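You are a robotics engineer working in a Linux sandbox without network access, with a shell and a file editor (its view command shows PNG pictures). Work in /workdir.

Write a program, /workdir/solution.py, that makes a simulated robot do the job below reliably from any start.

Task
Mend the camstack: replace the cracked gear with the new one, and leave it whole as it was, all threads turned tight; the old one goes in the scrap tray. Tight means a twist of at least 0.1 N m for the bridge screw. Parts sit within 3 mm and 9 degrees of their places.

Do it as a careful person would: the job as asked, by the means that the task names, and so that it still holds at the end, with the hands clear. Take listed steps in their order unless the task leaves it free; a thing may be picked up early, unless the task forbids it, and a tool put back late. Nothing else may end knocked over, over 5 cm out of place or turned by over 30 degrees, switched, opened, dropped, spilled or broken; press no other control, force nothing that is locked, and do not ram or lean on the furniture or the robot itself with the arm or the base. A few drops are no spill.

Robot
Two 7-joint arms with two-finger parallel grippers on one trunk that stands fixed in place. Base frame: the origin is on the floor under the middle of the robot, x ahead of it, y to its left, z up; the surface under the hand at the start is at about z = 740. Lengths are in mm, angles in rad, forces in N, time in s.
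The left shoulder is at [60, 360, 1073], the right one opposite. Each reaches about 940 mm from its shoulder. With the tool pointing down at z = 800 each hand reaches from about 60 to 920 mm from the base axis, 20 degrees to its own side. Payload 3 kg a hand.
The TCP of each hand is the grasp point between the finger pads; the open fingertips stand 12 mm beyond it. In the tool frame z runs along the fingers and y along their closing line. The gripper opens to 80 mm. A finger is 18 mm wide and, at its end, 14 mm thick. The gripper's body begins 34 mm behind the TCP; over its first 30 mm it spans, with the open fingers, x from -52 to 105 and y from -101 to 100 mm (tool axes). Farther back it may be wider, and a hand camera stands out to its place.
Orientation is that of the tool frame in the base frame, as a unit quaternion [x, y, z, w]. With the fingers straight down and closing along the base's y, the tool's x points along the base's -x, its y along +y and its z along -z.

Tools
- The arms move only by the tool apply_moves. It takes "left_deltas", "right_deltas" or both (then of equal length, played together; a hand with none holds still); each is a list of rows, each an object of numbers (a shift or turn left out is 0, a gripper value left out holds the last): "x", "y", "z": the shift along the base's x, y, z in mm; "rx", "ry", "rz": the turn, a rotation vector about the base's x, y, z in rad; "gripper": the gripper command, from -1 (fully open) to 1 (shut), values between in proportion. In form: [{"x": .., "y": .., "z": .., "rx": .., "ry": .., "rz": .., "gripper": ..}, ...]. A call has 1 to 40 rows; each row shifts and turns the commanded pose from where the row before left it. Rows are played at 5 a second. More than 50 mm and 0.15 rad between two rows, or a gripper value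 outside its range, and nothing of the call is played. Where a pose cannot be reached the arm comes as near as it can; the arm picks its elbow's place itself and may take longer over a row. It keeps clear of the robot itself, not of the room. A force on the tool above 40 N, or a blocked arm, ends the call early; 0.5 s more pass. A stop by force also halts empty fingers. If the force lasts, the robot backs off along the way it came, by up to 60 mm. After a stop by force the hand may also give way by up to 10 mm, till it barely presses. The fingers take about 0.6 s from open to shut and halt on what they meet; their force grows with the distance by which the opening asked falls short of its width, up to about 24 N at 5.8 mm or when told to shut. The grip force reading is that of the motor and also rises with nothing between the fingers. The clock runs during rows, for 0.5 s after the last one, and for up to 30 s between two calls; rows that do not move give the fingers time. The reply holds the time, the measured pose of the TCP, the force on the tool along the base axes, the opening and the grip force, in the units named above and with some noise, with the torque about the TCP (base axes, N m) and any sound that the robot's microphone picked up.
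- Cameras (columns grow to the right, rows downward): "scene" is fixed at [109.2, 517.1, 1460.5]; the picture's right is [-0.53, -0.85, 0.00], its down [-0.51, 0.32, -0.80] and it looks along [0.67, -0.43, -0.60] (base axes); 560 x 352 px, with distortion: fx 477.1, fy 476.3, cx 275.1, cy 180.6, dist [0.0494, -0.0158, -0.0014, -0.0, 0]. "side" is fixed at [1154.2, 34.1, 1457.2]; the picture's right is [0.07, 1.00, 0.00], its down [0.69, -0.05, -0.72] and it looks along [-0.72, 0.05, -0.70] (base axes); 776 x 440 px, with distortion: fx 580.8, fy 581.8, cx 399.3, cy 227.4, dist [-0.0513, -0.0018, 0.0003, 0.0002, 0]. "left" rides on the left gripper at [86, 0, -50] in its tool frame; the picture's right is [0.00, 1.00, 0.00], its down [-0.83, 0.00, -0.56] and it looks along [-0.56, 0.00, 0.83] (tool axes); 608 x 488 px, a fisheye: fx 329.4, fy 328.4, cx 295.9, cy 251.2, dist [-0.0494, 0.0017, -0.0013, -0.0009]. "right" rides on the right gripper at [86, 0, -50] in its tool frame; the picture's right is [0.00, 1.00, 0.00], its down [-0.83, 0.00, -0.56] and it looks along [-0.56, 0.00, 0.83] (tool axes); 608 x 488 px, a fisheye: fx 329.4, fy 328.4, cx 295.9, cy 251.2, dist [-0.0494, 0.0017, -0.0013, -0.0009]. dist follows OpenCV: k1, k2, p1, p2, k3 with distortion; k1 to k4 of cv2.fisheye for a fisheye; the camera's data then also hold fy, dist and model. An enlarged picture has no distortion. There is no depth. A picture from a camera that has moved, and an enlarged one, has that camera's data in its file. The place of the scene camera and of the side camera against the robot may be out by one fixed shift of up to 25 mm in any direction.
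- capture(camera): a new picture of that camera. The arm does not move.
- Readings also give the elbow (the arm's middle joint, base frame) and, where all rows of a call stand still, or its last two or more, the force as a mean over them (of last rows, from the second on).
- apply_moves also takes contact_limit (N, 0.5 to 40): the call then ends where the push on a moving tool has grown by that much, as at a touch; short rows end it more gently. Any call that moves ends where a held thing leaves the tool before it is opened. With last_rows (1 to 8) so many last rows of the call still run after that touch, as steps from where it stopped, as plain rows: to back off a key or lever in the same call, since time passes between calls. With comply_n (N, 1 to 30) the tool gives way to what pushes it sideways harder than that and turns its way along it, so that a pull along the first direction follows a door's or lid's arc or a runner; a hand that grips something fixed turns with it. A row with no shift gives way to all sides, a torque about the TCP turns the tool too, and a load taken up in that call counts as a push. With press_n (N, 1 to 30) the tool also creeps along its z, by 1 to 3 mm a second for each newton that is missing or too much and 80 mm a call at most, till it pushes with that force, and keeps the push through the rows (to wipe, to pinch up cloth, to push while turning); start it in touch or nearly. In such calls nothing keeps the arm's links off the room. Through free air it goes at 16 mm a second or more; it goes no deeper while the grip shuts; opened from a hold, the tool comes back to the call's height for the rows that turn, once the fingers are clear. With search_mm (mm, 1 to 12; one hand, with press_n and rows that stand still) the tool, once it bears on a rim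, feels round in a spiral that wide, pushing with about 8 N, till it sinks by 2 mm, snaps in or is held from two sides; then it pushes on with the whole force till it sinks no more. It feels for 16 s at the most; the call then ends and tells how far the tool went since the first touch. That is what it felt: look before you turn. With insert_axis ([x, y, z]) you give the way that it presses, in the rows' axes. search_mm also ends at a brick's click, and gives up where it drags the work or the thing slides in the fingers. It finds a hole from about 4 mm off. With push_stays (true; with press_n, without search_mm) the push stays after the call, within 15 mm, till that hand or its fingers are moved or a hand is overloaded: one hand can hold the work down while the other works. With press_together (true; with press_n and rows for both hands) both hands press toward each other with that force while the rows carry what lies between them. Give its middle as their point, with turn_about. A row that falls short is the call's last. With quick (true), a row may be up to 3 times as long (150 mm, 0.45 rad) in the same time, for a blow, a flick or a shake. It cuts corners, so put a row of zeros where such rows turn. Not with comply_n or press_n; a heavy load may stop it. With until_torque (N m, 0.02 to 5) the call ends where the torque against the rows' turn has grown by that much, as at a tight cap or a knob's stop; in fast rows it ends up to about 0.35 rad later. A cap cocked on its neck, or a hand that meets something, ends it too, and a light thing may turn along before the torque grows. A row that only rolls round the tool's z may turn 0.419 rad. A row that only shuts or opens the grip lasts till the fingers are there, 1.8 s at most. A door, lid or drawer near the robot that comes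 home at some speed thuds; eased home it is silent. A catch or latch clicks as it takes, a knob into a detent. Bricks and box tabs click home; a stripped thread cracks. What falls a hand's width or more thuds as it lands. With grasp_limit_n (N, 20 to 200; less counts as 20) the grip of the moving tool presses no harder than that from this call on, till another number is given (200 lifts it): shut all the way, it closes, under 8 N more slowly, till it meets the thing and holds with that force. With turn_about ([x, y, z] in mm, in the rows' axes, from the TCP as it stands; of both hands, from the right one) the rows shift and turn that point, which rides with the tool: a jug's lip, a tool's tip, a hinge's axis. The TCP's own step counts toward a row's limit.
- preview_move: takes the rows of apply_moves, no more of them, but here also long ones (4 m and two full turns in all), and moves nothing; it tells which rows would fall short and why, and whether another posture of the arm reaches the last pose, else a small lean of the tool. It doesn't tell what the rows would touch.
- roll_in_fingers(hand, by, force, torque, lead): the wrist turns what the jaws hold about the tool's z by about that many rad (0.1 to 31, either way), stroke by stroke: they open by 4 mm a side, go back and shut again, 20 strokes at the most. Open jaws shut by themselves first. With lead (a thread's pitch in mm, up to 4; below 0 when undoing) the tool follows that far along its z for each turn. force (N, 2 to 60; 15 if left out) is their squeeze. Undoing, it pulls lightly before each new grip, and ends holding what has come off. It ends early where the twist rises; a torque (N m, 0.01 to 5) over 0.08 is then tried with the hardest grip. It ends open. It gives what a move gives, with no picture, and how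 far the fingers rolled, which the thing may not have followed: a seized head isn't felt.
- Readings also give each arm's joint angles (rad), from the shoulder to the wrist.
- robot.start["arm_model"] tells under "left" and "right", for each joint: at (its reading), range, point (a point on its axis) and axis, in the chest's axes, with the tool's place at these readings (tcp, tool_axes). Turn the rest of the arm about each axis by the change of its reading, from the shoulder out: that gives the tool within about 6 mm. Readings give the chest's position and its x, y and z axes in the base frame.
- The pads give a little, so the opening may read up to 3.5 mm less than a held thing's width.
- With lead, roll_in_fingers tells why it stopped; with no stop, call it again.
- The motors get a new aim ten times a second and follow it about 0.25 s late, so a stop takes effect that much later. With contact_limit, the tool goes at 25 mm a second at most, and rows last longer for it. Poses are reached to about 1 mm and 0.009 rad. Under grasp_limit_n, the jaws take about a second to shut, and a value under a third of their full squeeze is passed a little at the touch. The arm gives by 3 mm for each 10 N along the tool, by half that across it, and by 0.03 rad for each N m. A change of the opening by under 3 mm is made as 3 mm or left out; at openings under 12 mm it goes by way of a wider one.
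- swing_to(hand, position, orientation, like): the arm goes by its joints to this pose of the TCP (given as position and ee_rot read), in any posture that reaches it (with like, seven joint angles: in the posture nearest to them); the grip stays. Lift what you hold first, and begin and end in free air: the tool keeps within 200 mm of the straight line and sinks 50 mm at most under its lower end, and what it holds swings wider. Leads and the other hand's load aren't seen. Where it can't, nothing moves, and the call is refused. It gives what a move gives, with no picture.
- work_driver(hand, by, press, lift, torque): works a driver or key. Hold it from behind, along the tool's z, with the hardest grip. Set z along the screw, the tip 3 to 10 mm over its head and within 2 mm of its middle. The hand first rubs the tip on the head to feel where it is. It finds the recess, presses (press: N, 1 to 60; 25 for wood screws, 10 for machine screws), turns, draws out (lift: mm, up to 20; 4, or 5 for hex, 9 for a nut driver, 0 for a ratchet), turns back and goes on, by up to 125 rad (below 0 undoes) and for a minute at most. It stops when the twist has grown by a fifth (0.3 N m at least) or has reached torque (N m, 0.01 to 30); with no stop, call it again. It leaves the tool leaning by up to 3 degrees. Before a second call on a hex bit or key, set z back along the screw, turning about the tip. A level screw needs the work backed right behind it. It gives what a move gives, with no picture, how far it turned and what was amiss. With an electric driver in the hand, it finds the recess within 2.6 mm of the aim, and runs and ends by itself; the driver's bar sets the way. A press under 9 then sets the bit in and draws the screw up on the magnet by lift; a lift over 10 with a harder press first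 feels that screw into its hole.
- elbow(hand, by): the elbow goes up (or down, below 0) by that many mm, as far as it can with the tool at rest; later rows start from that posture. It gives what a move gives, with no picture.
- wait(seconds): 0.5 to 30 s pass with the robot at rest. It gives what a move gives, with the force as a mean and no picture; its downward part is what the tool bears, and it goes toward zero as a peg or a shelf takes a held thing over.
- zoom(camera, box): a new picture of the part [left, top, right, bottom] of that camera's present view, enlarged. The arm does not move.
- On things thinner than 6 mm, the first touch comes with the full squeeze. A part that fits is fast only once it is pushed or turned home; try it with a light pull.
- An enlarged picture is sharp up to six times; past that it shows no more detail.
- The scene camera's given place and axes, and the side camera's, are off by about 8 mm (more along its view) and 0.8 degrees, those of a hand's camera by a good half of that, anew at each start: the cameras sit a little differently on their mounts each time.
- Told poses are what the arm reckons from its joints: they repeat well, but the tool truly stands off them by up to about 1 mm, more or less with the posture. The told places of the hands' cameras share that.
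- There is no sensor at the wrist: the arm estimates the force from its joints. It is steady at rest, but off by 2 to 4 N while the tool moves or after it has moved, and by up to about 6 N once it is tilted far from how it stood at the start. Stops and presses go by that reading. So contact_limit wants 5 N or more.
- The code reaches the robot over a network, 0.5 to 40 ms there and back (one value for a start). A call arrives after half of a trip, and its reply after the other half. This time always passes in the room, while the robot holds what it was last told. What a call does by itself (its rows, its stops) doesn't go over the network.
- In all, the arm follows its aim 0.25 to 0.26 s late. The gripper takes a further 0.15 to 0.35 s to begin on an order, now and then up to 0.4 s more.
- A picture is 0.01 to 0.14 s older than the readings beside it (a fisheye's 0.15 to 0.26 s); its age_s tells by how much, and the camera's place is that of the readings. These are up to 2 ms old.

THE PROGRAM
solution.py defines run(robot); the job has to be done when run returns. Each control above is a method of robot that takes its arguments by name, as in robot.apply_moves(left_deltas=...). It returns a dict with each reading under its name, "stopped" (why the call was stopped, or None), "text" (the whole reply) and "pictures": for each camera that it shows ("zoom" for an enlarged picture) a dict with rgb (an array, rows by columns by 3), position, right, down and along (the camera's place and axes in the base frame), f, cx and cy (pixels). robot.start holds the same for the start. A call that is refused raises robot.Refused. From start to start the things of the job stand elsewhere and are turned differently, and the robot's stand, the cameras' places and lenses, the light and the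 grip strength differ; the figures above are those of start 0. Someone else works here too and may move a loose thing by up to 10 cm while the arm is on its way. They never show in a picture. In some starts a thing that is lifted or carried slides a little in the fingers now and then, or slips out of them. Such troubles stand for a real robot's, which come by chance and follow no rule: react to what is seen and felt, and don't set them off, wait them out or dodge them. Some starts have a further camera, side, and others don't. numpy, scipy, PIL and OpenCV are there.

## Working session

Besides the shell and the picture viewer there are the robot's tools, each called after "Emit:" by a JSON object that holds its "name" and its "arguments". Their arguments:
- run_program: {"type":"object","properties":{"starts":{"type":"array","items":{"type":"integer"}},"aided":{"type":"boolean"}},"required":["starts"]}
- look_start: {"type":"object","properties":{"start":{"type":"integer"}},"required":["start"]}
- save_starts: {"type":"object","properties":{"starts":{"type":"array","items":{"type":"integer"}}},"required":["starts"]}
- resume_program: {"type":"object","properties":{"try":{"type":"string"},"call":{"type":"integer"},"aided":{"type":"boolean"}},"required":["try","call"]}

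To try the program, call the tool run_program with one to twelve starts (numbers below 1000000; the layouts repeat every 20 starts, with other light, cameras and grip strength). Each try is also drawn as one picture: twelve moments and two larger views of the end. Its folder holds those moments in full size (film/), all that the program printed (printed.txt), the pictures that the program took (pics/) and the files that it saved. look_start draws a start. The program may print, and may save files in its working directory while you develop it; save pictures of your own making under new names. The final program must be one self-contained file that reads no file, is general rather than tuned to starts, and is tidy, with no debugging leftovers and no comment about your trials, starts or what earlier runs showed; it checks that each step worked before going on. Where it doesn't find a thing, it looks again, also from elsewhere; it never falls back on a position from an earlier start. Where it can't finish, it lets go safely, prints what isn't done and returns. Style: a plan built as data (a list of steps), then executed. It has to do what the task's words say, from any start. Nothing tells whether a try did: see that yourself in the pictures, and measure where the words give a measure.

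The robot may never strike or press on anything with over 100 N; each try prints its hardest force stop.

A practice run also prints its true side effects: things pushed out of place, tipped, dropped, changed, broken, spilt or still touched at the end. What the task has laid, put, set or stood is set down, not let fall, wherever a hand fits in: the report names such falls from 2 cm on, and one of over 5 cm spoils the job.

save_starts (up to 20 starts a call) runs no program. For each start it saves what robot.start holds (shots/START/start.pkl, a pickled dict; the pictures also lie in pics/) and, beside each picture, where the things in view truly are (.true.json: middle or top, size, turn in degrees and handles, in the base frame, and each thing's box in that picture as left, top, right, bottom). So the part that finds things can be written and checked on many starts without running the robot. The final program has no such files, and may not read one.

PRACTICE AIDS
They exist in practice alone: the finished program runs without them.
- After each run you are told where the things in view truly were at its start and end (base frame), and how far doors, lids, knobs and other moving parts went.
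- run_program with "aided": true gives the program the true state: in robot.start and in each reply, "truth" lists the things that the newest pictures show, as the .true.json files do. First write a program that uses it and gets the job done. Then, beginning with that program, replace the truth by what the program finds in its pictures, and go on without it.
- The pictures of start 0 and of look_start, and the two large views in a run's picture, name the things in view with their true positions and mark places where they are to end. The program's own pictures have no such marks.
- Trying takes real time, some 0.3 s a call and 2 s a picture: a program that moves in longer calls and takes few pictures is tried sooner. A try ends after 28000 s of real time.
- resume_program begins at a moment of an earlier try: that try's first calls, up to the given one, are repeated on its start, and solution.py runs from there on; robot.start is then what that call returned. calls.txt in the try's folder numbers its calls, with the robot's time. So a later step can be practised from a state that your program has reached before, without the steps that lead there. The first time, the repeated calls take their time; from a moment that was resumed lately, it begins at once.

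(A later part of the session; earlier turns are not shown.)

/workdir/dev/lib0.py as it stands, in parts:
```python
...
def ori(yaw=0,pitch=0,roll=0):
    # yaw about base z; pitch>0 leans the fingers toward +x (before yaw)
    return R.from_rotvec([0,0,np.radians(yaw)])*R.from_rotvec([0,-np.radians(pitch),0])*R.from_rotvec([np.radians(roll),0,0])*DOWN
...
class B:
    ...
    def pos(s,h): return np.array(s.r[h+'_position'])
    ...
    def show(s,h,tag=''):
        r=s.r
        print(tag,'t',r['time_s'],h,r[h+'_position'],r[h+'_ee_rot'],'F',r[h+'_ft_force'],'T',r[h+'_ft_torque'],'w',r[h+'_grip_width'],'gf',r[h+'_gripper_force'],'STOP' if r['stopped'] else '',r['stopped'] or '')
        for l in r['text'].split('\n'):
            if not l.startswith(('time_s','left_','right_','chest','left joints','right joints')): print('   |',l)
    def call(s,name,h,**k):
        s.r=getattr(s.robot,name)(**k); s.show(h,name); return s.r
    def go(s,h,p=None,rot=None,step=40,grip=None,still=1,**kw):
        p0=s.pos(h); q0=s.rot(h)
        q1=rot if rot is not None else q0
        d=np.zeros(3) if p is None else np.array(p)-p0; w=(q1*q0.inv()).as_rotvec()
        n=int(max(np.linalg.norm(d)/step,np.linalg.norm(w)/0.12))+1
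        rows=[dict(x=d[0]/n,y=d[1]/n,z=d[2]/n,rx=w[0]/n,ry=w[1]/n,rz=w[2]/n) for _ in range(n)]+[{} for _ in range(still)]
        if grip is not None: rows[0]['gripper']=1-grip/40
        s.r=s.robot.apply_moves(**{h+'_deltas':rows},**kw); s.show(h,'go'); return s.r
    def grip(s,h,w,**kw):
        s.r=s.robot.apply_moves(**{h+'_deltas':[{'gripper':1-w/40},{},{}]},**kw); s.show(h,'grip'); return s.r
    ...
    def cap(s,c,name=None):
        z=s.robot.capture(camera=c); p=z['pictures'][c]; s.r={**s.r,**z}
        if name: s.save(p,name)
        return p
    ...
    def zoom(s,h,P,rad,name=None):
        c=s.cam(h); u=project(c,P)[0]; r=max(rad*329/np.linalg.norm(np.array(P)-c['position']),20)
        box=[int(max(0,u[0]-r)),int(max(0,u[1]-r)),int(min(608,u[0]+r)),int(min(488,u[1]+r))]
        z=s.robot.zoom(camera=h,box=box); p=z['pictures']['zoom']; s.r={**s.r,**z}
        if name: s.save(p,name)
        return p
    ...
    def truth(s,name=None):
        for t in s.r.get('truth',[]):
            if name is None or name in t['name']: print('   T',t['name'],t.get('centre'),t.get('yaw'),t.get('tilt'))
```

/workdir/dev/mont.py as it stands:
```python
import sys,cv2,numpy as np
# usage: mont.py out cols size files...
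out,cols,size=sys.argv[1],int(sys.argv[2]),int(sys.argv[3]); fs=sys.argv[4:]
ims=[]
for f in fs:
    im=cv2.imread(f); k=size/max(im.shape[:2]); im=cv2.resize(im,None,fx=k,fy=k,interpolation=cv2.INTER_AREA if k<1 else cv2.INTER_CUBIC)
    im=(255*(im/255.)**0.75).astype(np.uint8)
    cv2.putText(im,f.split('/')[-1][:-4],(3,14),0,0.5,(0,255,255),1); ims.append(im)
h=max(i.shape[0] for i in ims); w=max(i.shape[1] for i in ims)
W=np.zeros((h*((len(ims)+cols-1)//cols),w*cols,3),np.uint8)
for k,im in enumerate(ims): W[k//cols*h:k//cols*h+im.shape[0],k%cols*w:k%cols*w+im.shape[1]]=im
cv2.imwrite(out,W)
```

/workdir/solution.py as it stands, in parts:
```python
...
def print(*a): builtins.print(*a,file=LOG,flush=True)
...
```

```bash
cd /workdir; cat > dev/p.py <<'E'
def run(robot):
    b=B(robot); h='left'
    b.go('right',[420,-150,960],ori(45,80)); b.go('right',[450,-250,1000],ori(30,40))
    tip=np.array([9.7,-4.0,169.4])
    def wd(y,by,straight,tag,**k):
        q=ori(-60)
        if straight:
            ax=np.cross(tip/np.linalg.norm(tip),[0,0,1]); q=q*R.from_rotvec(ax)
        P=np.array([680,y,839.5])-q.apply(tip)
        b.go(h,P+[0,0,20],q); b.go(h,P,q,still=2); b.zoom(h,[682,y+8,837],15,tag)
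        b.call('work_driver',h,hand=h,by=by,press=10,lift=4,**k); b.zoom(h,[680,y,837],25,tag+'e'); b.cap(h); b.truth('bridge s'); b.truth('driver')
        b.go(h,b.pos(h)+[0,0,25])
    wd(152,-2,False,'a',torque=1.0); wd(48,-2,True,'b',torque=1.0); wd(152,8,True,'c',torque=0.3); wd(48,8,False,'d',torque=0.3)
E
cat dev/lib0.py dev/p.py > solution.py
```

```text
(no output)
```

Emit:
{"name": "resume_program", "arguments": {"try": "011_start4", "call": 29, "aided": true}}

```text
start 4: the program ran to its end; ended at 196 s after 30 calls; force stops 0; side effects: cs driver is still touched; picture: runs/019_start4/film.png
truly, at the start (base frame, mm): new gear middle [677.0, -72.0, 747.0], turned 149.0 degrees; red zigzag cam middle [680.0, 100.0, 783.0], turned -90.0 degrees; yellow scallop cam middle [680.0, 100.0, 794.0], turned -90.0 degrees; green blind hem cam middle [680.0, 100.0, 805.0], turned -90.0 degrees; blue wave cam middle [680.0, 100.0, 816.0], turned -90.0 degrees; bearing bridge middle [680.0, 100.0, 827.0], turned -90.0 degrees; bridge screw middle [680.0, 152.0, 826.0], turned -90.0 degrees; bridge screw middle [680.0, 48.0, 826.0], turned -90.0 degrees; cracked gear middle [680.0, 100.0, 771.0], turned -90.0 degrees; scrap top [545.0, -189.0, 744.0], turned -82.0 degrees; screw block middle [670.0, 420.0, 745.0], turned 0.0 degrees; scrap tray middle [545.0, -189.0, 754.0], turned -82.0 degrees; cross screwdriver middle [701.0, -226.0, 755.0], turned 114.0 degrees; leaflet middle [951.0, 161.0, 873.0], turned -86.0 degrees
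truly, at the end (base frame, mm): new gear middle [677.0, -72.0, 747.0], turned 149.0 degrees; red zigzag cam middle [680.0, 100.0, 783.0], turned -90.0 degrees; yellow scallop cam middle [680.0, 100.0, 794.0], turned -90.0 degrees; green blind hem cam middle [680.0, 100.0, 805.0], turned -90.0 degrees; blue wave cam middle [680.0, 100.0, 816.0], turned -90.0 degrees; bearing bridge middle [680.0, 100.0, 827.0], turned -90.0 degrees; bridge screw middle [680.0, 152.0, 827.0], turned 45.0 degrees; bridge screw middle [680.0, 48.0, 826.0], turned -105.0 degrees; cracked gear middle [680.0, 100.0, 771.0], turned -90.0 degrees; scrap top [545.0, -189.0, 744.0], turned -82.0 degrees; cross screwdriver middle [677.0, 50.0, 960.0], turned 161.0 degrees; scrap tray middle [545.0, -189.0, 754.0], turned -82.0 degrees; leaflet middle [951.0, 161.0, 873.0], turned -86.0 degrees
```

```bash
cd /workdir; cut -c1-250 runs/019_start4/log.txt | tail -42; python dev/mont.py v/a.png 4 400 runs/019_start4/{a,ae,b,be,c,ce,d,de}.png
```

```text
go t 47.3 right [420.3, -150.1, 959.6] [-0.292, 0.708, 0.244, 0.595] F [-0.2, 4.0, 0.2] T [0.25, 0.01, -0.36] w 59.8 gf 0.0  
go t 49.4 right [449.8, -250.1, 1000.9] [-0.245, 0.907, 0.093, 0.329] F [-1.4, 2.9, 0.8] T [-0.16, -0.09, -0.2] w 59.8 gf 0.0  
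go t 51.9 left [688.2, 146.0, 1028.4] [0.498, 0.867, -0.001, 0.0] F [-1.0, -1.3, 1.0] T [0.14, -0.39, 0.18] w 33.6 gf 28.4  
go t 53.0 left [688.4, 145.5, 1008.8] [0.502, 0.865, -0.001, 0.0] F [0.7, -0.8, -1.8] T [0.04, -0.25, 0.13] w 33.6 gf 28.5  
work_driver t 93.6 left [680.0, 153.7, 1004.5] [0.543, 0.839, -0.01, 0.026] F [-1.0, -1.2, -0.6] T [0.19, -0.09, 0.17] w 33.4 gf 29.3  
   | turned: -1.972
   T bridge screw [680.0, 152.0, 827.0] 45.0 0
   T bridge screw [680.0, 48.0, 826.0] -90.0 0
   T cross screwdriver [682.0, 149.0, 937.0] -65.0 87
go t 94.6 left [680.0, 153.8, 1030.0] [0.543, 0.839, -0.01, 0.026] F [0.2, 1.1, -0.7] T [0.0, 0.08, 0.16] w 33.4 gf 29.5  
go t 96.0 left [680.4, 47.9, 1028.8] [0.5, 0.865, -0.006, 0.031] F [-1.1, -1.3, -0.8] T [0.27, -0.07, 0.27] w 33.4 gf 28.4  
go t 97.2 left [679.1, 47.2, 1009.6] [0.496, 0.868, -0.002, 0.03] F [0.6, 1.0, 1.0] T [-0.03, -0.08, 0.2] w 33.4 gf 29.1  
work_driver t 120.1 left [673.4, 52.8, 1006.9] [-0.707, 0.707, 0.002, 0.017] F [0.5, -0.9, -0.1] T [0.35, -0.01, -0.07] w 33.4 gf 29.3  
   | turned: -1.763
   T bridge screw [680.0, 152.0, 827.0] 45.0 0
   T bridge screw [680.0, 48.0, 827.0] 8.0 0
   T cross screwdriver [675.0, 55.0, 939.0] 47.0 88
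go t 121.1 left [673.2, 53.1, 1032.0] [-0.707, 0.707, 0.002, 0.017] F [0.9, -1.6, -2.1] T [0.23, -0.04, 0.23] w 33.4 gf 28.8  
go t 126.3 left [680.4, 151.3, 1029.8] [0.5, 0.865, -0.002, 0.028] F [-1.0, -3.1, -3.1] T [0.43, -0.24, 0.32] w 33.4 gf 28.8  
go t 127.4 left [679.7, 153.3, 1009.3] [0.5, 0.865, -0.005, 0.033] F [0.4, -3.1, -0.5] T [0.38, -0.15, 0.14] w 33.4 gf 29.2  
work_driver t 166.3 left [680.5, 158.3, 1000.5] [0.98, -0.197, -0.007, 0.032] F [0.8, -0.9, 0.3] T [0.29, -0.05, 0.13] w 33.3 gf 29.2 STOP the bit has left its recess
   | turned: 2.531
   | stopped: the bit has left its recess
   T bridge screw [680.0, 152.0, 827.0] 45.0 0
   T bridge screw [680.0, 48.0, 827.0] 8.0 0
   T cross screwdriver [678.0, 155.0, 933.0] -115.0 90
go t 167.2 left [679.9, 159.4, 1025.9] [0.98, -0.195, -0.006, 0.034] F [0.5, -2.0, 0.3] T [0.39, -0.05, 0.09] w 33.3 gf 29.0  
go t 172.2 left [689.8, 41.6, 1027.8] [0.503, 0.864, -0.002, 0.001] F [0.6, -1.1, 0.1] T [0.22, 0.05, 0.21] w 33.3 gf 28.7  
go t 173.3 left [688.0, 42.1, 1008.3] [0.499, 0.866, -0.002, 0.001] F [0.2, -0.2, 0.5] T [0.2, -0.15, 0.07] w 33.3 gf 29.0  
work_driver t 195.0 left [681.5, 48.6, 1001.8] [0.977, -0.21, -0.031, -0.002] F [1.5, -3.3, 0.6] T [0.32, 0.19, 0.11] w 33.3 gf 29.1 STOP the twist has grown
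   | turned: 1.676
   | stopped: the twist has grown
   T bridge screw [680.0, 152.0, 827.0] 45.0 0
   T bridge screw [680.0, 48.0, 826.0] -105.0 0
   T cross screwdriver [677.0, 50.0, 934.0] 164.0 86
go t 196.0 left [681.5, 48.0, 1027.3] [0.977, -0.21, -0.031, -0.003] F [0.8, -1.5, 0.4] T [0.14, 0.09, 0.24] w 33.3 gf 29.1  
```

View /workdir/v/a.png

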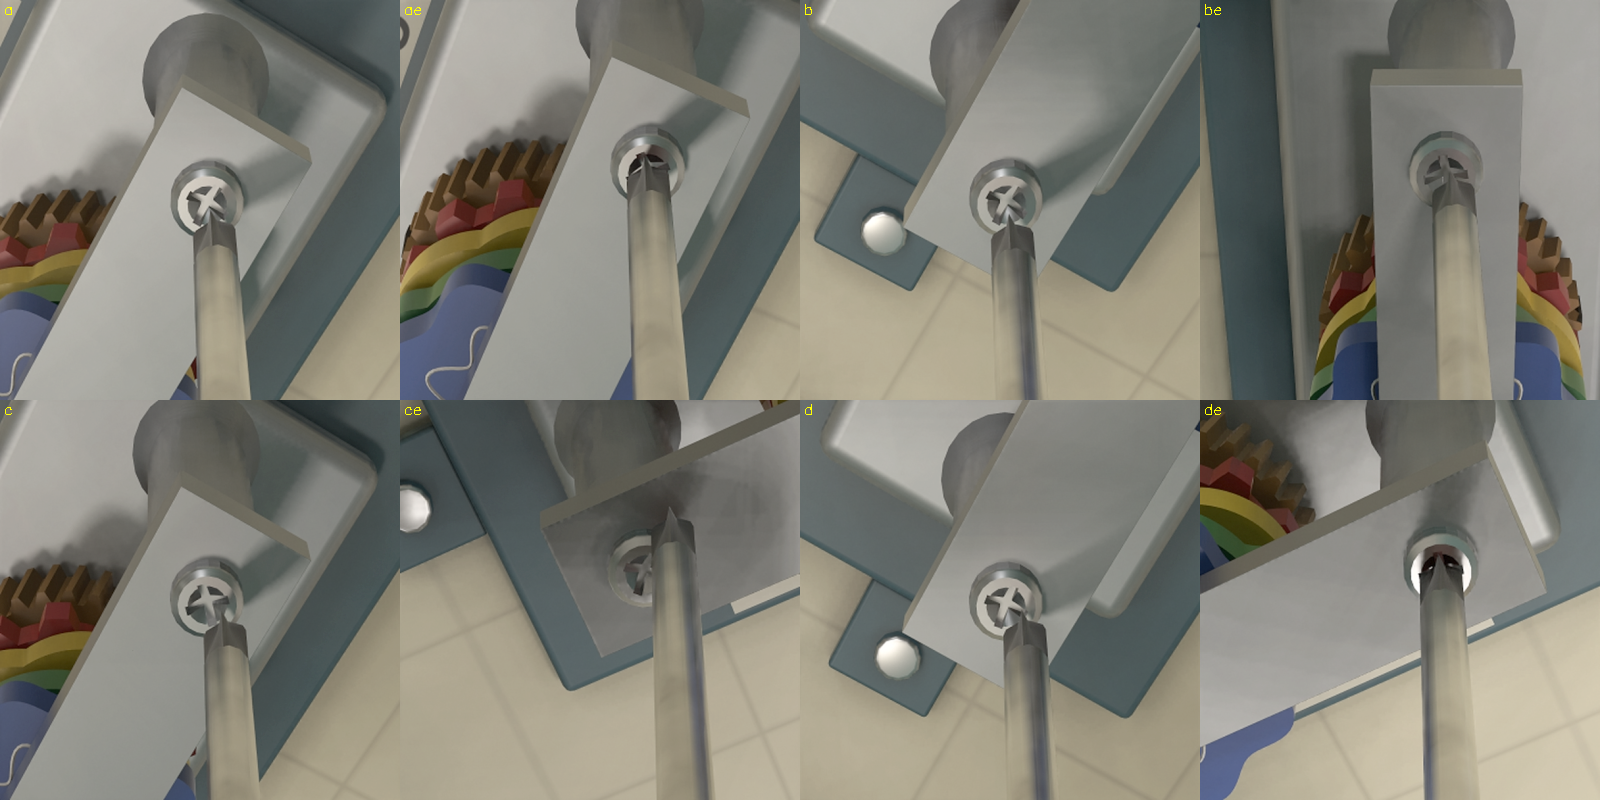

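```bash
cd /workdir
sed -n '/^def run/,$p' runs/014_start0/solution.py; grep -n "roll_in" runs/014_start0/calls.txt | cut -c1-200; sed -n 70,76p runs/014_start0/calls.txt | cut -c1-160
python - <<'E'
import json,glob
for s in range(20):
    T={}
    for f in glob.glob(f'shots/{s}/pics/*.true.json'):
        for t in json.load(open(f))['things']: T[t['name']]=t
    g=lambda n:(tuple(int(v) for v in T[n]['centre'][:2])+(int(T[n]['yaw']),)) if n in T else None
    print(s,g('bearing bridge'),'gear',g('new gear'),'tray',g('scrap tray'),'drv',g('cross screwdriver'),'leaf',g('leaflet'))
E
```

```text
def run(robot):
    b=B(robot); h='left'
    C=np.array([680,100,0.])
    def view(h,name,P,dist,yaw,pitch,rad):
        b.look(h,P,dist,yaw,90-34.24-pitch); b.zoom(h,P,rad,name)
    for i,(d,y,p) in enumerate([(220,0,0),(220,-70,0),(220,70,0),(300,0,0),(220,0,25),(200,0,-25),(220,-140,0)]): view(h,'cal%d'%i,C+[0,0,795],d,y,p,115)
    b.go(h,[680,152,900],ori(0))
    def turn(y,deg):
        b.go(h,[680,y,856],ori(-deg/2),grip=20); b.go(h,[680,y,844.2],ori(-deg/2)); b.grip(h,0)
        b.r=robot.apply_moves(left_deltas=[{'rz':np.radians(deg)/20}]*20)
        b.grip(h,20); b.go(h,[680,y,856])
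    for y,d in [(152,12),(48,12),(152,12),(48,12),(152,20),(48,20),(152,30),(48,30)]: turn(y,d)
    for y,X in ((152,650),(48,690)):
        b.go(h,[680,y,900],ori(0)); b.go(h,[680,y,850],ori(0)); b.go(h,[680,y,844.2],ori(0))
        for i in range(4):
            b.call('roll_in_fingers',h,hand=h,by=-31,force=25,lead=-1.0)
            if b.r['left_grip_width']<13: break
        b.go(h,b.pos(h)+[0,0,25],step=5)
        b.go(h,[X,420,900],ori(0)); b.zoom(h,b.pos(h)-[0,0,18],20,'sc%d'%X)
        b.go(h,[X,420,785],ori(0)); b.go(h,[X,420,780],ori(0))
        b.go(h,[X,420,766],ori(0),step=2,contact_limit=5); b.grip(h,22); b.go(h,[X,420,900],ori(0))
    b.go(h,[680,100,900],ori(-90),grip=40); b.go(h,[680,100,836],ori(-90))
    b.grip(h,0)
    b.go(h,[680,100,860],step=4); b.zoom(h,[680,100,840],70,'br1');b.truth('bearing')
    b.go(h,[560,420,860]); b.go(h,[560,420,762]); b.go(h,[560,420,750],step=2,contact_limit=6); b.grip(h,40); b.go(h,[560,420,880]); b.cap(h); b.truth('bearing')
    view(h,'blue_top',C+[0,0,822],130,0,-25,36); b.zoom(h,[680,152,822],15,'post')
    view(h,'blue_side',C+[0,0,822],130,0,45,36)
67:67 178.7 s roll_in_fingers
68:68 248.2 s roll_in_fingers
80:80 340.0 s roll_in_fingers
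81:81 396.1 s roll_in_fingers
70 254.3 s apply_moves
71 254.3 s zoom
72 255.7 s apply_moves
73 256.6 s apply_moves
74 258.7 s apply_moves
75 260.2 s apply_moves
76 261.7 s apply_moves
0 (680, 100, -90) gear (717, -88, 34) tray (545, -176, -53) drv (827, -139, 104) leaf (847, 221, -84)
1 (730, 0, -90) gear (620, -99, -171) tray (681, -323, -163) drv (822, -177, 83) leaf None
2 (730, 50, -90) gear (631, -13, 80) tray (627, -205, 0) drv (794, -227, 120) leaf None
3 (680, 50, -90) gear (747, -124, 112) tray (554, -123, 49) drv (718, -297, 65) leaf (908, 162, -86)
4 (680, 100, -90) gear (677, -72, 149) tray (545, -189, -82) drv (701, -226, 114) leaf (951, 161, -86)
5 (680, 100, -90) gear (584, -47, 44) tray (673, -171, 31) drv (804, -147, 87) leaf None
6 (680, 0, -90) gear (758, -129, -17) tray (616, -214, 103) drv (774, -298, 90) leaf (930, 94, -84)
7 (680, 50, -90) gear (731, -91, -157) tray (598, -211, -81) drv (744, -241, 57) leaf None
8 (780, 100, -90) gear (614, 110, -73) tray (794, -102, -111) drv (902, -134, 95) leaf None
9 (730, 50, -90) gear (604, -88, -32) tray (611, -230, -58) drv (832, -245, 79) leaf None
10 (780, 50, -90) gear (816, -107, 168) tray (701, -169, -80) drv None leaf None
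11 (680, 100, -90) gear (822, 5, -57) tray (577, -69, 30) drv (758, -147, 53) leaf None
12 (730, 50, -90) gear (537, 26, -105) tray (634, -139, -171) drv (749, -214, 95) leaf None
13 (730, 50, -90) gear (835, 86, -17) tray (646, -129, 148) drv None leaf None
14 (730, 100, -90) gear (785, 225, 36) tray (593, -115, -96) drv (748, -217, 87) leaf None
15 (730, 100, -90) gear (843, 67, -180) tray (598, 2, 130) drv (760, -105, 90) leaf None
16 (680, 100, -90) gear (799, 10, 137) tray (686, -144, -109) drv None leaf None
17 (680, 100, -90) gear (596, 0, 115) tray (621, -144, 165) drv (813, -182, 64) leaf (947, 205, -81)
18 (680, 0, -90) gear (789, -43, -124) tray (571, -204, -90) drv (788, -210, 86) leaf None
19 (680, 100, -90) gear (741, -91, 180) tray (528, 14, -128) drv (711, -243, 76) leaf None
```

```bash
cd /workdir; cat > dev/p.py <<'E'
def run(robot):
    b=B(robot); h='left'
    def tr(): b.cap(h); b.truth('bridge')
    b.show(h); tr()
    b.go(h,b.pos(h)-[0,0,8],step=1.5,contact_limit=5); tr(); b.grip(h,20); b.go(h,[680,152,900]); tr()
    y=48
    b.go(h,[680,y,900],ori(0)); b.go(h,[680,y,850],ori(0)); b.go(h,[680,y,844.2],ori(0))
    for i in range(4):
        b.call('roll_in_fingers',h,hand=h,by=-31,force=25,lead=-1.0)
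        if b.r['left_grip_width']<13: break
    tr(); b.grip(h,20); b.go(h,[680,y,900]); tr()
    b.go(h,[680,100,900],ori(-90),grip=40); b.zoom(h,[680,100,835],75,'b0'); b.go(h,[680,100,836],ori(-90))
    b.grip(h,0)
    b.go(h,[680,100,860],step=4,contact_limit=10); b.zoom(h,[680,100,855],75,'b1'); tr()
    b.go(h,[560,300,860]); b.go(h,[560,300,768]); tr(); b.go(h,[560,300,750],step=2,contact_limit=6); b.grip(h,40); b.go(h,[560,300,860]); b.zoom(h,[560,300,750],75,'b2'); tr()
    b.go(h,[560,300,753.3]); b.grip(h,0); b.go(h,[560,300,865]); b.go(h,[680,100,865]); b.go(h,[680,100,850]); tr()
    b.go(h,[680,100,833],step=1.5,contact_limit=6); tr(); b.grip(h,40); b.go(h,[680,100,900]); b.zoom(h,[680,100,835],75,'b3'); tr()
    for y in (152,48):
        b.go(h,[680,y,900],ori(0),grip=20); b.go(h,[680,y,860]); b.go(h,[680,y,849.2])
        for i in range(4):
            b.call('roll_in_fingers',h,hand=h,by=31,force=15,lead=1.0,torque=0.05); tr()
            if b.r['stopped']: break
        b.go(h,b.pos(h)+[0,0,40])
E
cat dev/lib0.py dev/p.py > solution.py
```

```text
(no output)
```

Emit:
{"name": "resume_program", "arguments": {"try": "014_start0", "call": 68, "aided": true}}

```text
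start 0: the program ran to its end; ended at 791 s after 66 calls; force stops 0; side effects: none; picture: runs/020_start0/film.png
truly, at the start (base frame, mm): new gear middle [717.0, -88.0, 747.0], turned 34.0 degrees; red zigzag cam middle [680.0, 100.0, 783.0], turned -90.0 degrees; yellow scallop cam middle [680.0, 100.0, 794.0], turned -90.0 degrees; green blind hem cam middle [680.0, 100.0, 805.0], turned -90.0 degrees; blue wave cam middle [680.0, 100.0, 816.0], turned -90.0 degrees; bearing bridge middle [680.0, 100.0, 827.0], turned -90.0 degrees; bridge screw middle [680.0, 152.0, 826.0], turned -90.0 degrees; bridge screw middle [680.0, 48.0, 826.0], turned -90.0 degrees; cracked gear middle [680.0, 100.0, 771.0], turned -90.0 degrees; scrap top [545.0, -176.0, 744.0], turned -53.0 degrees; scrap tray middle [545.0, -176.0, 754.0], turned -53.0 degrees; leaflet middle [847.0, 221.0, 873.0], turned -84.0 degrees; screw block middle [670.0, 420.0, 745.0], turned 0.0 degrees; cross screwdriver middle [827.0, -139.0, 755.0], turned 104.0 degrees
truly, at the end (base frame, mm): new gear middle [717.0, -88.0, 747.0], turned 34.0 degrees; red zigzag cam middle [680.0, 100.0, 783.0], turned -90.0 degrees; yellow scallop cam middle [680.0, 100.0, 794.0], turned -90.0 degrees; green blind hem cam middle [680.0, 100.0, 805.0], turned -90.0 degrees; blue wave cam middle [680.0, 100.0, 816.0], turned -90.0 degrees; bearing bridge middle [680.0, 100.0, 827.0], turned -90.0 degrees; bridge screw middle [680.0, 152.0, 826.0], turned 100.0 degrees; bridge screw middle [680.0, 48.0, 826.0], turned 27.0 degrees; cracked gear middle [680.0, 100.0, 771.0], turned -90.0 degrees; scrap top [545.0, -176.0, 744.0], turned -53.0 degrees; leaflet middle [847.0, 221.0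, 873.0], turned -84.0 degrees; cross screwdriver middle [827.0, -139.0, 755.0], turned 104.0 degrees; scrap tray middle [545.0, -176.0, 754.0], turned -53.0 degrees; screw block middle [670.0, 420.0, 745.0], turned 0.0 degrees
```

```bash
cd /workdir; d=$(ls -d runs/* | tail -1); grep -v "^go.* $" $d/log.txt | cut -c1-200 | sed 's/\[[-0-9., ]*\] F/F/'; python dev/mont.py v/a.png 4 400 $d/b{0,1,2,3}.png
```

```text
 t 248.2 left [679.6, 152.6, 854.6] F [0.2, -0.7, -0.4] T [0.13, -0.11, -0.07] w 9.3 gf 23.9 STOP it has come off its thread and is still held
   | fingers rolled: -15.708
   | strokes: 6
   | stopped: it has come off its thread and is still held
   T bearing bridge [680.0, 100.0, 827.0] -90.0 0
   T bridge screw [680.0, 152.0, 836.0] -94.0 0
   T bridge screw [680.0, 48.0, 827.0] -32.0 0
go t 249.8 left [680.0, 152.5, 849.7] F [0.5, -0.4, 1.0] T [0.01, -0.08, -0.13] w 9.3 gf 24.0 STOP stopped in row 5 (left hand): the force on the tool changed by as much 
   | stopped in row 5 (left hand): the force on the tool changed by as much as was asked; the commanded pose now lies on the row's line, as far along as the tool got
   T bearing bridge [680.0, 100.0, 827.0] -90.0 0
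   T bridge screw [680.0, 152.0, 831.0] -93.0 0
   T bridge screw [680.0, 48.0, 827.0] -32.0 0
grip t 251.4 left [680.0, 152.4, 849.6] F [0.2, -0.4, 0.7] T [0.0, -0.08, -0.12] w 20.1 gf 0.0  
   T bearing bridge [680.0, 100.0, 827.0] -90.0 0
   T bridge screw [680.0, 152.0, 831.0] -93.0 0
   T bridge screw [680.0, 48.0, 827.0] -32.0 0
roll_in_fingers t 333.0 left [679.9, 48.5, 847.4] F [-1.5, -1.5, 0.2] T [0.07, -0.27, -0.04] w 17.1 gf 0.0  
   | fingers rolled: -17.453
   | strokes: 7
roll_in_fingers t 389.5 left [679.9, 48.4, 853.7] F [-0.5, -0.9, -0.4] T [0.03, -0.02, -0.07] w 9.0 gf 23.7 STOP it has come off its thread and is still held
   | fingers rolled: -12.392
   | strokes: 5
   | stopped: it has come off its thread and is still held
   T bearing bridge [680.0, 100.0, 827.0] -90.0 0
   T bridge screw [680.0, 152.0, 831.0] -93.0 0
   T bridge screw [680.0, 48.0, 836.0] -113.0 1
grip t 391.1 left [679.9, 48.5, 853.7] F [-0.5, -0.9, -0.4] T [0.02, -0.02, -0.07] w 20.1 gf 0.1  
   T bearing bridge [680.0, 100.0, 827.0] -90.0 0
   T bridge screw [680.0, 152.0, 831.0] -93.0 0
   T bridge screw [680.0, 48.0, 831.0] -114.0 0
   | left hand out of reach, approached as far as the arm can: row 6 (row 6: joint 7 at its end (1 is at the shoulder); short by 1.0 mm and 0.052 rad)
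   | left hand out of reach, approached as far as the arm can: row 1 (row 1: joint 7 at its end (1 is at the shoulder); short by 4.0 mm and 0.122 rad)
grip t 398.1 left [679.7, 58.2, 899.5] F [0.0, 0.8, -0.9] T [-0.12, -0.05, 0.01] w 0.0 gf 18.1  
   T bearing bridge [680.0, 100.0, 827.0] -90.0 0
   T bridge screw [680.0, 152.0, 831.0] -93.0 0
   T bridge screw [680.0, 48.0, 831.0] -114.0 0
   T bearing bridge [680.0, 100.0, 827.0] -90.0 0
   T bridge screw [680.0, 152.0, 831.0] -93.0 0
   T bridge screw [680.0, 48.0, 831.0] -114.0 0
go t 408.0 left [560.1, 299.9, 752.4] F [-0.8, -0.1, 0.4] T [0.08, -0.08, -0.02] w 0.0 gf 18.6 STOP stopped in row 11 (left hand): the force on the tool changed by as muc
   | stopped in row 11 (left hand): the force on the tool changed by as much as was asked; the commanded pose now lies on the row's line, as far along as the tool got
grip t 409.6 left [560.1, 299.9, 752.5] F [-0.4, -0.2, 0.3] T [0.1, -0.04, -0.01] w 40.0 gf 0.0  
   T bearing bridge [680.0, 100.0, 827.0] -90.0 0
   T bridge screw [680.0, 152.0, 831.0] -93.0 0
   T bridge screw [680.0, 48.0, 831.0] -114.0 0
grip t 414.2 left [560.3, 300.1, 753.0] F [0.1, -1.1, 1.4] T [0.03, -0.07, -0.08] w 0.0 gf 18.9  
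   T bearing bridge [680.0, 100.0, 827.0] -90.0 0
   T bridge screw [680.0, 152.0, 831.0] -93.0 0
   T bridge screw [680.0, 48.0, 831.0] -114.0 0
go t 420.5 left [680.3, 99.7, 844.4] F [0.2, 2.0, 0.5] T [-0.25, -0.11, 0.09] w 0.0 gf 18.3 STOP stopped in row 8 (left hand): the force on the tool changed by as much as
   | stopped in row 8 (left hand): the force on the tool changed by as much as was asked; the commanded pose now lies on the row's line, as far along as the tool got
   T bearing bridge [680.0, 100.0, 827.0] -90.0 0
   T bridge screw [680.0, 152.0, 831.0] -93.0 0
   T bridge screw [680.0, 48.0, 831.0] -114.0 0
grip t 422.3 left [680.3, 99.7, 844.4] F [0.2, 1.9, 0.5] T [-0.24, -0.11, 0.1] w 40.0 gf 0.0  
   T bearing bridge [680.0, 100.0, 827.0] -90.0 0
   T bridge screw [680.0, 152.0, 831.0] -93.0 0
   T bridge screw [680.0, 48.0, 831.0] -114.0 0
roll_in_fingers t 503.1 left [679.9, 152.0, 847.3] F [-1.2, 0.3, 0.4] T [0.02, -0.17, -0.09] w 17.7 gf 0.1  
   | fingers rolled: 14.661
   | strokes: 9
   T bearing bridge [680.0, 100.0, 827.0] -90.0 0
   T bridge screw [680.0, 152.0, 829.0] 151.0 0
   T bridge screw [680.0, 48.0, 831.0] -114.0 0
roll_in_fingers t 566.9 left [680.1, 151.9, 846.4] F [-1.3, -0.4, 0.6] T [0.03, -0.08, 0.02] w 17.7 gf 0.1  
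   | fingers rolled: 11.519
   | strokes: 9
   T bearing bridge [680.0, 100.0, 827.0] -90.0 0
   T bridge screw [680.0, 152.0, 827.0] -147.0 0
   T bridge screw [680.0, 48.0, 831.0] -114.0 0
roll_in_fingers t 596.8 left [679.6, 152.1, 845.2] F [-0.1, 0.3, 0.4] T [-0.06, -0.14, 0.02] w 17.4 gf 0.0 STOP the twist at the wrist rose to the torque asked for
   | fingers rolled: 2.618
   | strokes: 3
   | stopped: the twist at the wrist rose to the torque asked for
   T bearing bridge [680.0, 100.0, 827.0] -90.0 0
   T bridge screw [680.0, 152.0, 827.0] 100.0 0
   T bridge screw [680.0, 48.0, 831.0] -114.0 0
roll_in_fingers t 608.2 left [679.6, 152.1, 845.2] F [-0.9, -1.7, 0.7] T [0.02, -0.13, 0.0] w 16.4 gf 0.0 STOP the twist at the wrist rose to the torque asked for
   | fingers rolled: 0.017
   | strokes: 2
   | stopped: the twist at the wrist rose to the torque asked for
   T bearing bridge [680.0, 100.0, 827.0] -90.0 0
   T bridge screw [680.0, 152.0, 827.0] 100.0 0
   T bridge screw [680.0, 48.0, 831.0] -114.0 0
roll_in_fingers t 686.0 left [679.9, 48.1, 847.2] F [0.0, -1.0, -0.6] T [0.03, -0.14, 0.01] w 17.1 gf 0.0  
   | fingers rolled: 16.773
   | strokes: 8
   T bearing bridge [680.0, 100.0, 827.0] -90.0 0
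   T bridge screw [680.0, 152.0, 827.0] 100.0 0
   T bridge screw [680.0, 48.0, 828.0] 6.0 0
roll_in_fingers t 749.5 left [680.3, 49.0, 845.7] F [-0.9, -1.1, 0.8] T [0.0, -0.16, 0.04] w 17.1 gf 0.0  
   | fingers rolled: 7.261
   | strokes: 9
   T bearing bridge [680.0, 100.0, 827.0] -90.0 0
   T bridge screw [680.0, 152.0, 827.0] 100.0 0
   T bridge screw [680.0, 48.0, 827.0] -49.0 0
roll_in_fingers t 777.5 left [679.7, 48.1, 845.1] F [-0.1, 0.5, 0.8] T [0.01, -0.15, 0.03] w 16.4 gf 0.1 STOP the twist at the wrist rose to the torque asked for
   | fingers rolled: 4.416
   | strokes: 4
   | stopped: the twist at the wrist rose to the torque asked for
   T bearing bridge [680.0, 100.0, 827.0] -90.0 0
   T bridge screw [680.0, 152.0, 826.0] 100.0 0
   T bridge screw [680.0, 48.0, 826.0] 27.0 0
roll_in_fingers t 789.7 left [679.8, 48.2, 845.0] F [0.9, -0.9, 1.4] T [0.05, -0.12, -0.01] w 17.1 gf 0.1 STOP the twist at the wrist rose to the torque asked for
   | fingers rolled: 0.035
   | strokes: 2
   | stopped: the twist at the wrist rose to the torque asked for
   T bearing bridge [680.0, 100.0, 827.0] -90.0 0
   T bridge screw [680.0, 152.0, 826.0] 100.0 0
   T bridge screw [680.0, 48.0, 826.0] 27.0 0
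```

```bash
cd /workdir; for d in 008_start0 008_start3 008_start4 009_start6 010_start0 019_start4 020_start0; do echo $d; stat -c '%y %n' runs/$d/solution.py runs/$d/calls.txt runs/$d/film.png runs/$d/film/* runs/$d/pics/* | cut -c12-19,36- | sort | sed -n '1p;$p'; tail -1 runs/$d/calls.txt; done; nproc; ps aux --sort=-%cpu | head -5 | cut -c1-150
```

```text
008_start0
00:00:00 runs/008_start0/calls.txt
14:18:32 runs/008_start0/solution.py
36 57.7 s apply_moves
008_start3
00:00:00 runs/008_start3/calls.txt
14:18:33 runs/008_start3/solution.py
36 54.9 s apply_moves
008_start4
00:00:00 runs/008_start4/calls.txt
14:18:32 runs/008_start4/solution.py
36 54.9 s apply_moves
009_start6
00:00:00 runs/009_start6/calls.txt
14:20:39 runs/009_start6/solution.py
36 56.3 s apply_moves
010_start0
00:00:00 runs/010_start0/calls.txt
14:23:47 runs/010_start0/solution.py
113 187.1 s apply_moves
019_start4
00:00:00 runs/019_start4/calls.txt
18:22:50 runs/019_start4/solution.py
59 196.0 s apply_moves
020_start0
00:00:00 runs/020_start0/calls.txt
18:33:40 runs/020_start0/solution.py
134 790.9 s apply_moves
2
USER       PID %CPU %MEM    VSZ   RSS TTY      STAT START   TIME COMMAND
root      3229  0.2  0.0      0     0 ?        I    18:39   0:00 [kdamond.0]
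root         1  0.2  0.3  65092 12868 ?        S<Ll 10:32   1:01 /process_api --firecracker-init --addr 0.0.0.0:2024 --max-ws-buffer-size 32768 --bloc
root      2361  0.0  0.0      0     0 ?        I    16:21   0:00 [kworker/0:0-events]
```

```bash
cd /workdir
python dev/mont.py v/a.png 5 320 runs/015_start0/{blue,green,yellow,red,gear}_top.png runs/015_start0/{blue,green,yellow,red}_on.png runs/017_start0/n0.png runs/015_start0/{blue,green,yellow,red}_h.png runs/017_start0/n1.png runs/017_start0/n3.png runs/016_start0/g{0,3,4}.png runs/014_start0/br1.png; sed -n '/^def run/,$p' runs/015_start0/solution.py
```

```text
def run(robot):
    b=B(robot); h='left'
    C=np.array([680,100,0.])
    def view(h,name,P,dist,yaw,pitch,rad):
        b.look(h,P,dist,yaw,90-34.24-pitch); b.zoom(h,P,rad,name)
    for name,top,spot in (('blue',822,(560,290)),('green',811,(560,200)),('yellow',800,(450,290)),('red',789,(450,200))):
        b.go(h,[680,100,880],ori(-90),grip=64); b.go(h,[680,100,835],ori(-90)); b.zoom(h,[680,100,top],40,name+'_on')
        z=top+3
        if name=='red':
            b.go(h,[680,100,803],ori(-90)); b.go(h,[680,100,z],step=1,contact_limit=5); b.go(h,b.pos(h)+[0,0,0.7]); z=b.pos(h)[2]
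        else: b.go(h,[680,100,z],ori(-90))
        b.grip(h,0); b.zoom(h,[680,100,top],40,name+'_g')
        b.go(h,[680,100,z+835-top+16],step=4); b.zoom(h,b.pos(h)-[0,0,z-top],40,name+'_h'); b.truth(name)
        b.go(h,[*spot,b.pos(h)[2]]); b.go(h,[*spot,z-top+751+5]);b.go(h,[*spot,z-top+751-3],step=1,contact_limit=5); b.grip(h,64); b.go(h,[*spot,860])
        view(h,name+'_top',[*spot,751],150,0,-34.24,34); b.truth(name); b.go(h,[*spot,880],ori(-90))
    b.go(h,[600,100,900],ori(0),grip=80)
    view(h,'gear_top',C+[0,0,778],170,0,-25,70)
    view(h,'gear_side',C+[0,0,795],170,0,45,70)
```

View /workdir/v/a.png

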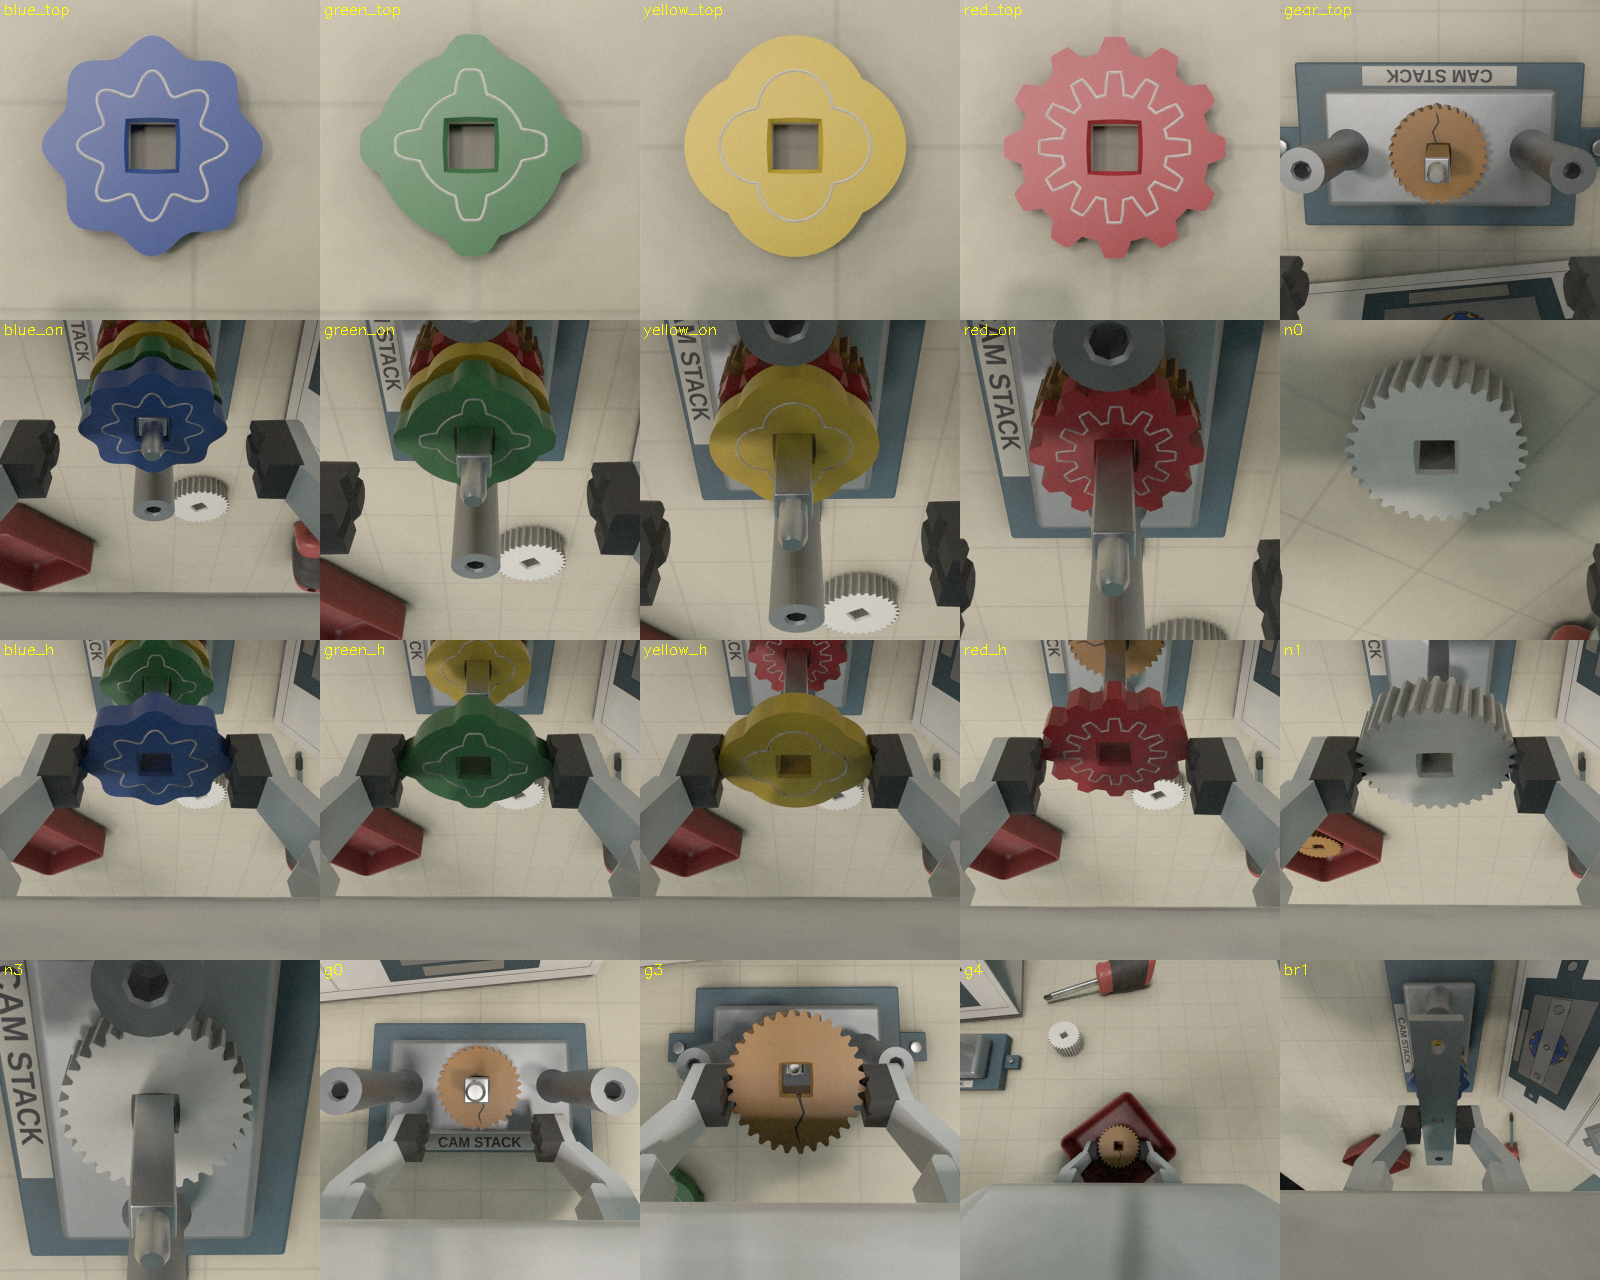

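```bash
cd /workdir; ls runs/020_start0/pics | head -8; cat runs/020_start0/pics/$(ls runs/020_start0/pics | grep json | head -1) | cut -c1-600; echo; python - <<'E'
import pickle
s=pickle.load(open('shots/0/start.pkl','rb'))
print([k for k in s])
print(s['arm_model']['left']); print({k:v for k,v in s['pictures']['left'].items() if k!='rgb'})
E
python dev/mont.py v/a.png 3 520 runs/011_start4/d{2,4,7}.png
```

```text
088_left.json
088_left.png
090_left.json
090_left.png
093_left.json
093_left.png
101_left.json
101_left.png
{"position": [709.6, 71.7, 906.2], "right": [-0.9353, -0.3539, -0.0018], "down": [-0.295, 0.7769, 0.5562], "along": [-0.1955, 0.5208, -0.831], "f": 329.4, "cx": 295.9, "cy": 251.2, "fy": 328.4, "dist": [-0.0494, 0.0017, -0.0013, -0.0009], "model": "fisheye", "age_s": 0.19}

['stopped', 'text', 'time_s', 'left_position', 'left_ee_rot', 'left_ft_force', 'left_ft_torque', 'left_grip_width', 'left_gripper_force', 'left_joint angles', 'left_elbow', 'right_position', 'right_ee_rot', 'right_ft_force', 'right_ft_torque', 'right_grip_width', 'right_gripper_force', 'right_joint angles', 'right_elbow', 'chest position', 'chest axes', 'pictures', 'arm_model']
{'at': [0.15499, -0.17209, 0.10926, 2.18131, 0.02077, 1.1315, 0.25429], 'range': [[-2.86234, 2.86234], [-1.72788, 1.72788], [-2.86234, 2.86234], [0.10472, 3.03687], [-2.86234, 2.86234], [-0.57596, 3.12414], [-3.64774, 2.07694]], 'point': [[60.0, 360.0, 0.0], [60.0, 360.0, 0.0], [6.5, 368.4, 311.3], [85.0, 347.0, 325.4], [454.9, 249.2, 236.7], [454.9, 249.2, 236.7], [540.1, 227.1, 129.7]], 'axis': [[0.0, 0.0, -1.0], [0.1544, 0.988, 0.0], [0.1692, -0.0264, -0.9852], [0.2597, 0.9655, 0.0187], [-0.876, 0.2274, 0.4253], [0.2511, 0.968, -0.0002], [0.0, 0.0002, 1.0]], 'slides': [False, False, False, False, False, False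, False], 'tcp': [540.1, 227.1, 29.7], 'tool_axes': [[-1.0, -0.0005, 0.0], [-0.0005, 1.0, -0.0002], [0.0, -0.0002, -1.0]]}
{'position': array([ 453.5,  226.3, 1153.5]), 'right': array([-0.001,  1.   , -0.001]), 'down': array([0.8266, 0.0013, 0.5627]), 'along': array([ 5.627e-01, -2.000e-04, -8.266e-01]), 'f': 329.4, 'cx': 295.9, 'cy': 251.2, 'fy': 328.4, 'dist': array([-0.0494,  0.0017, -0.0013, -0.0009]), 'model': 'fisheye', 'age_s': 0.174}
```

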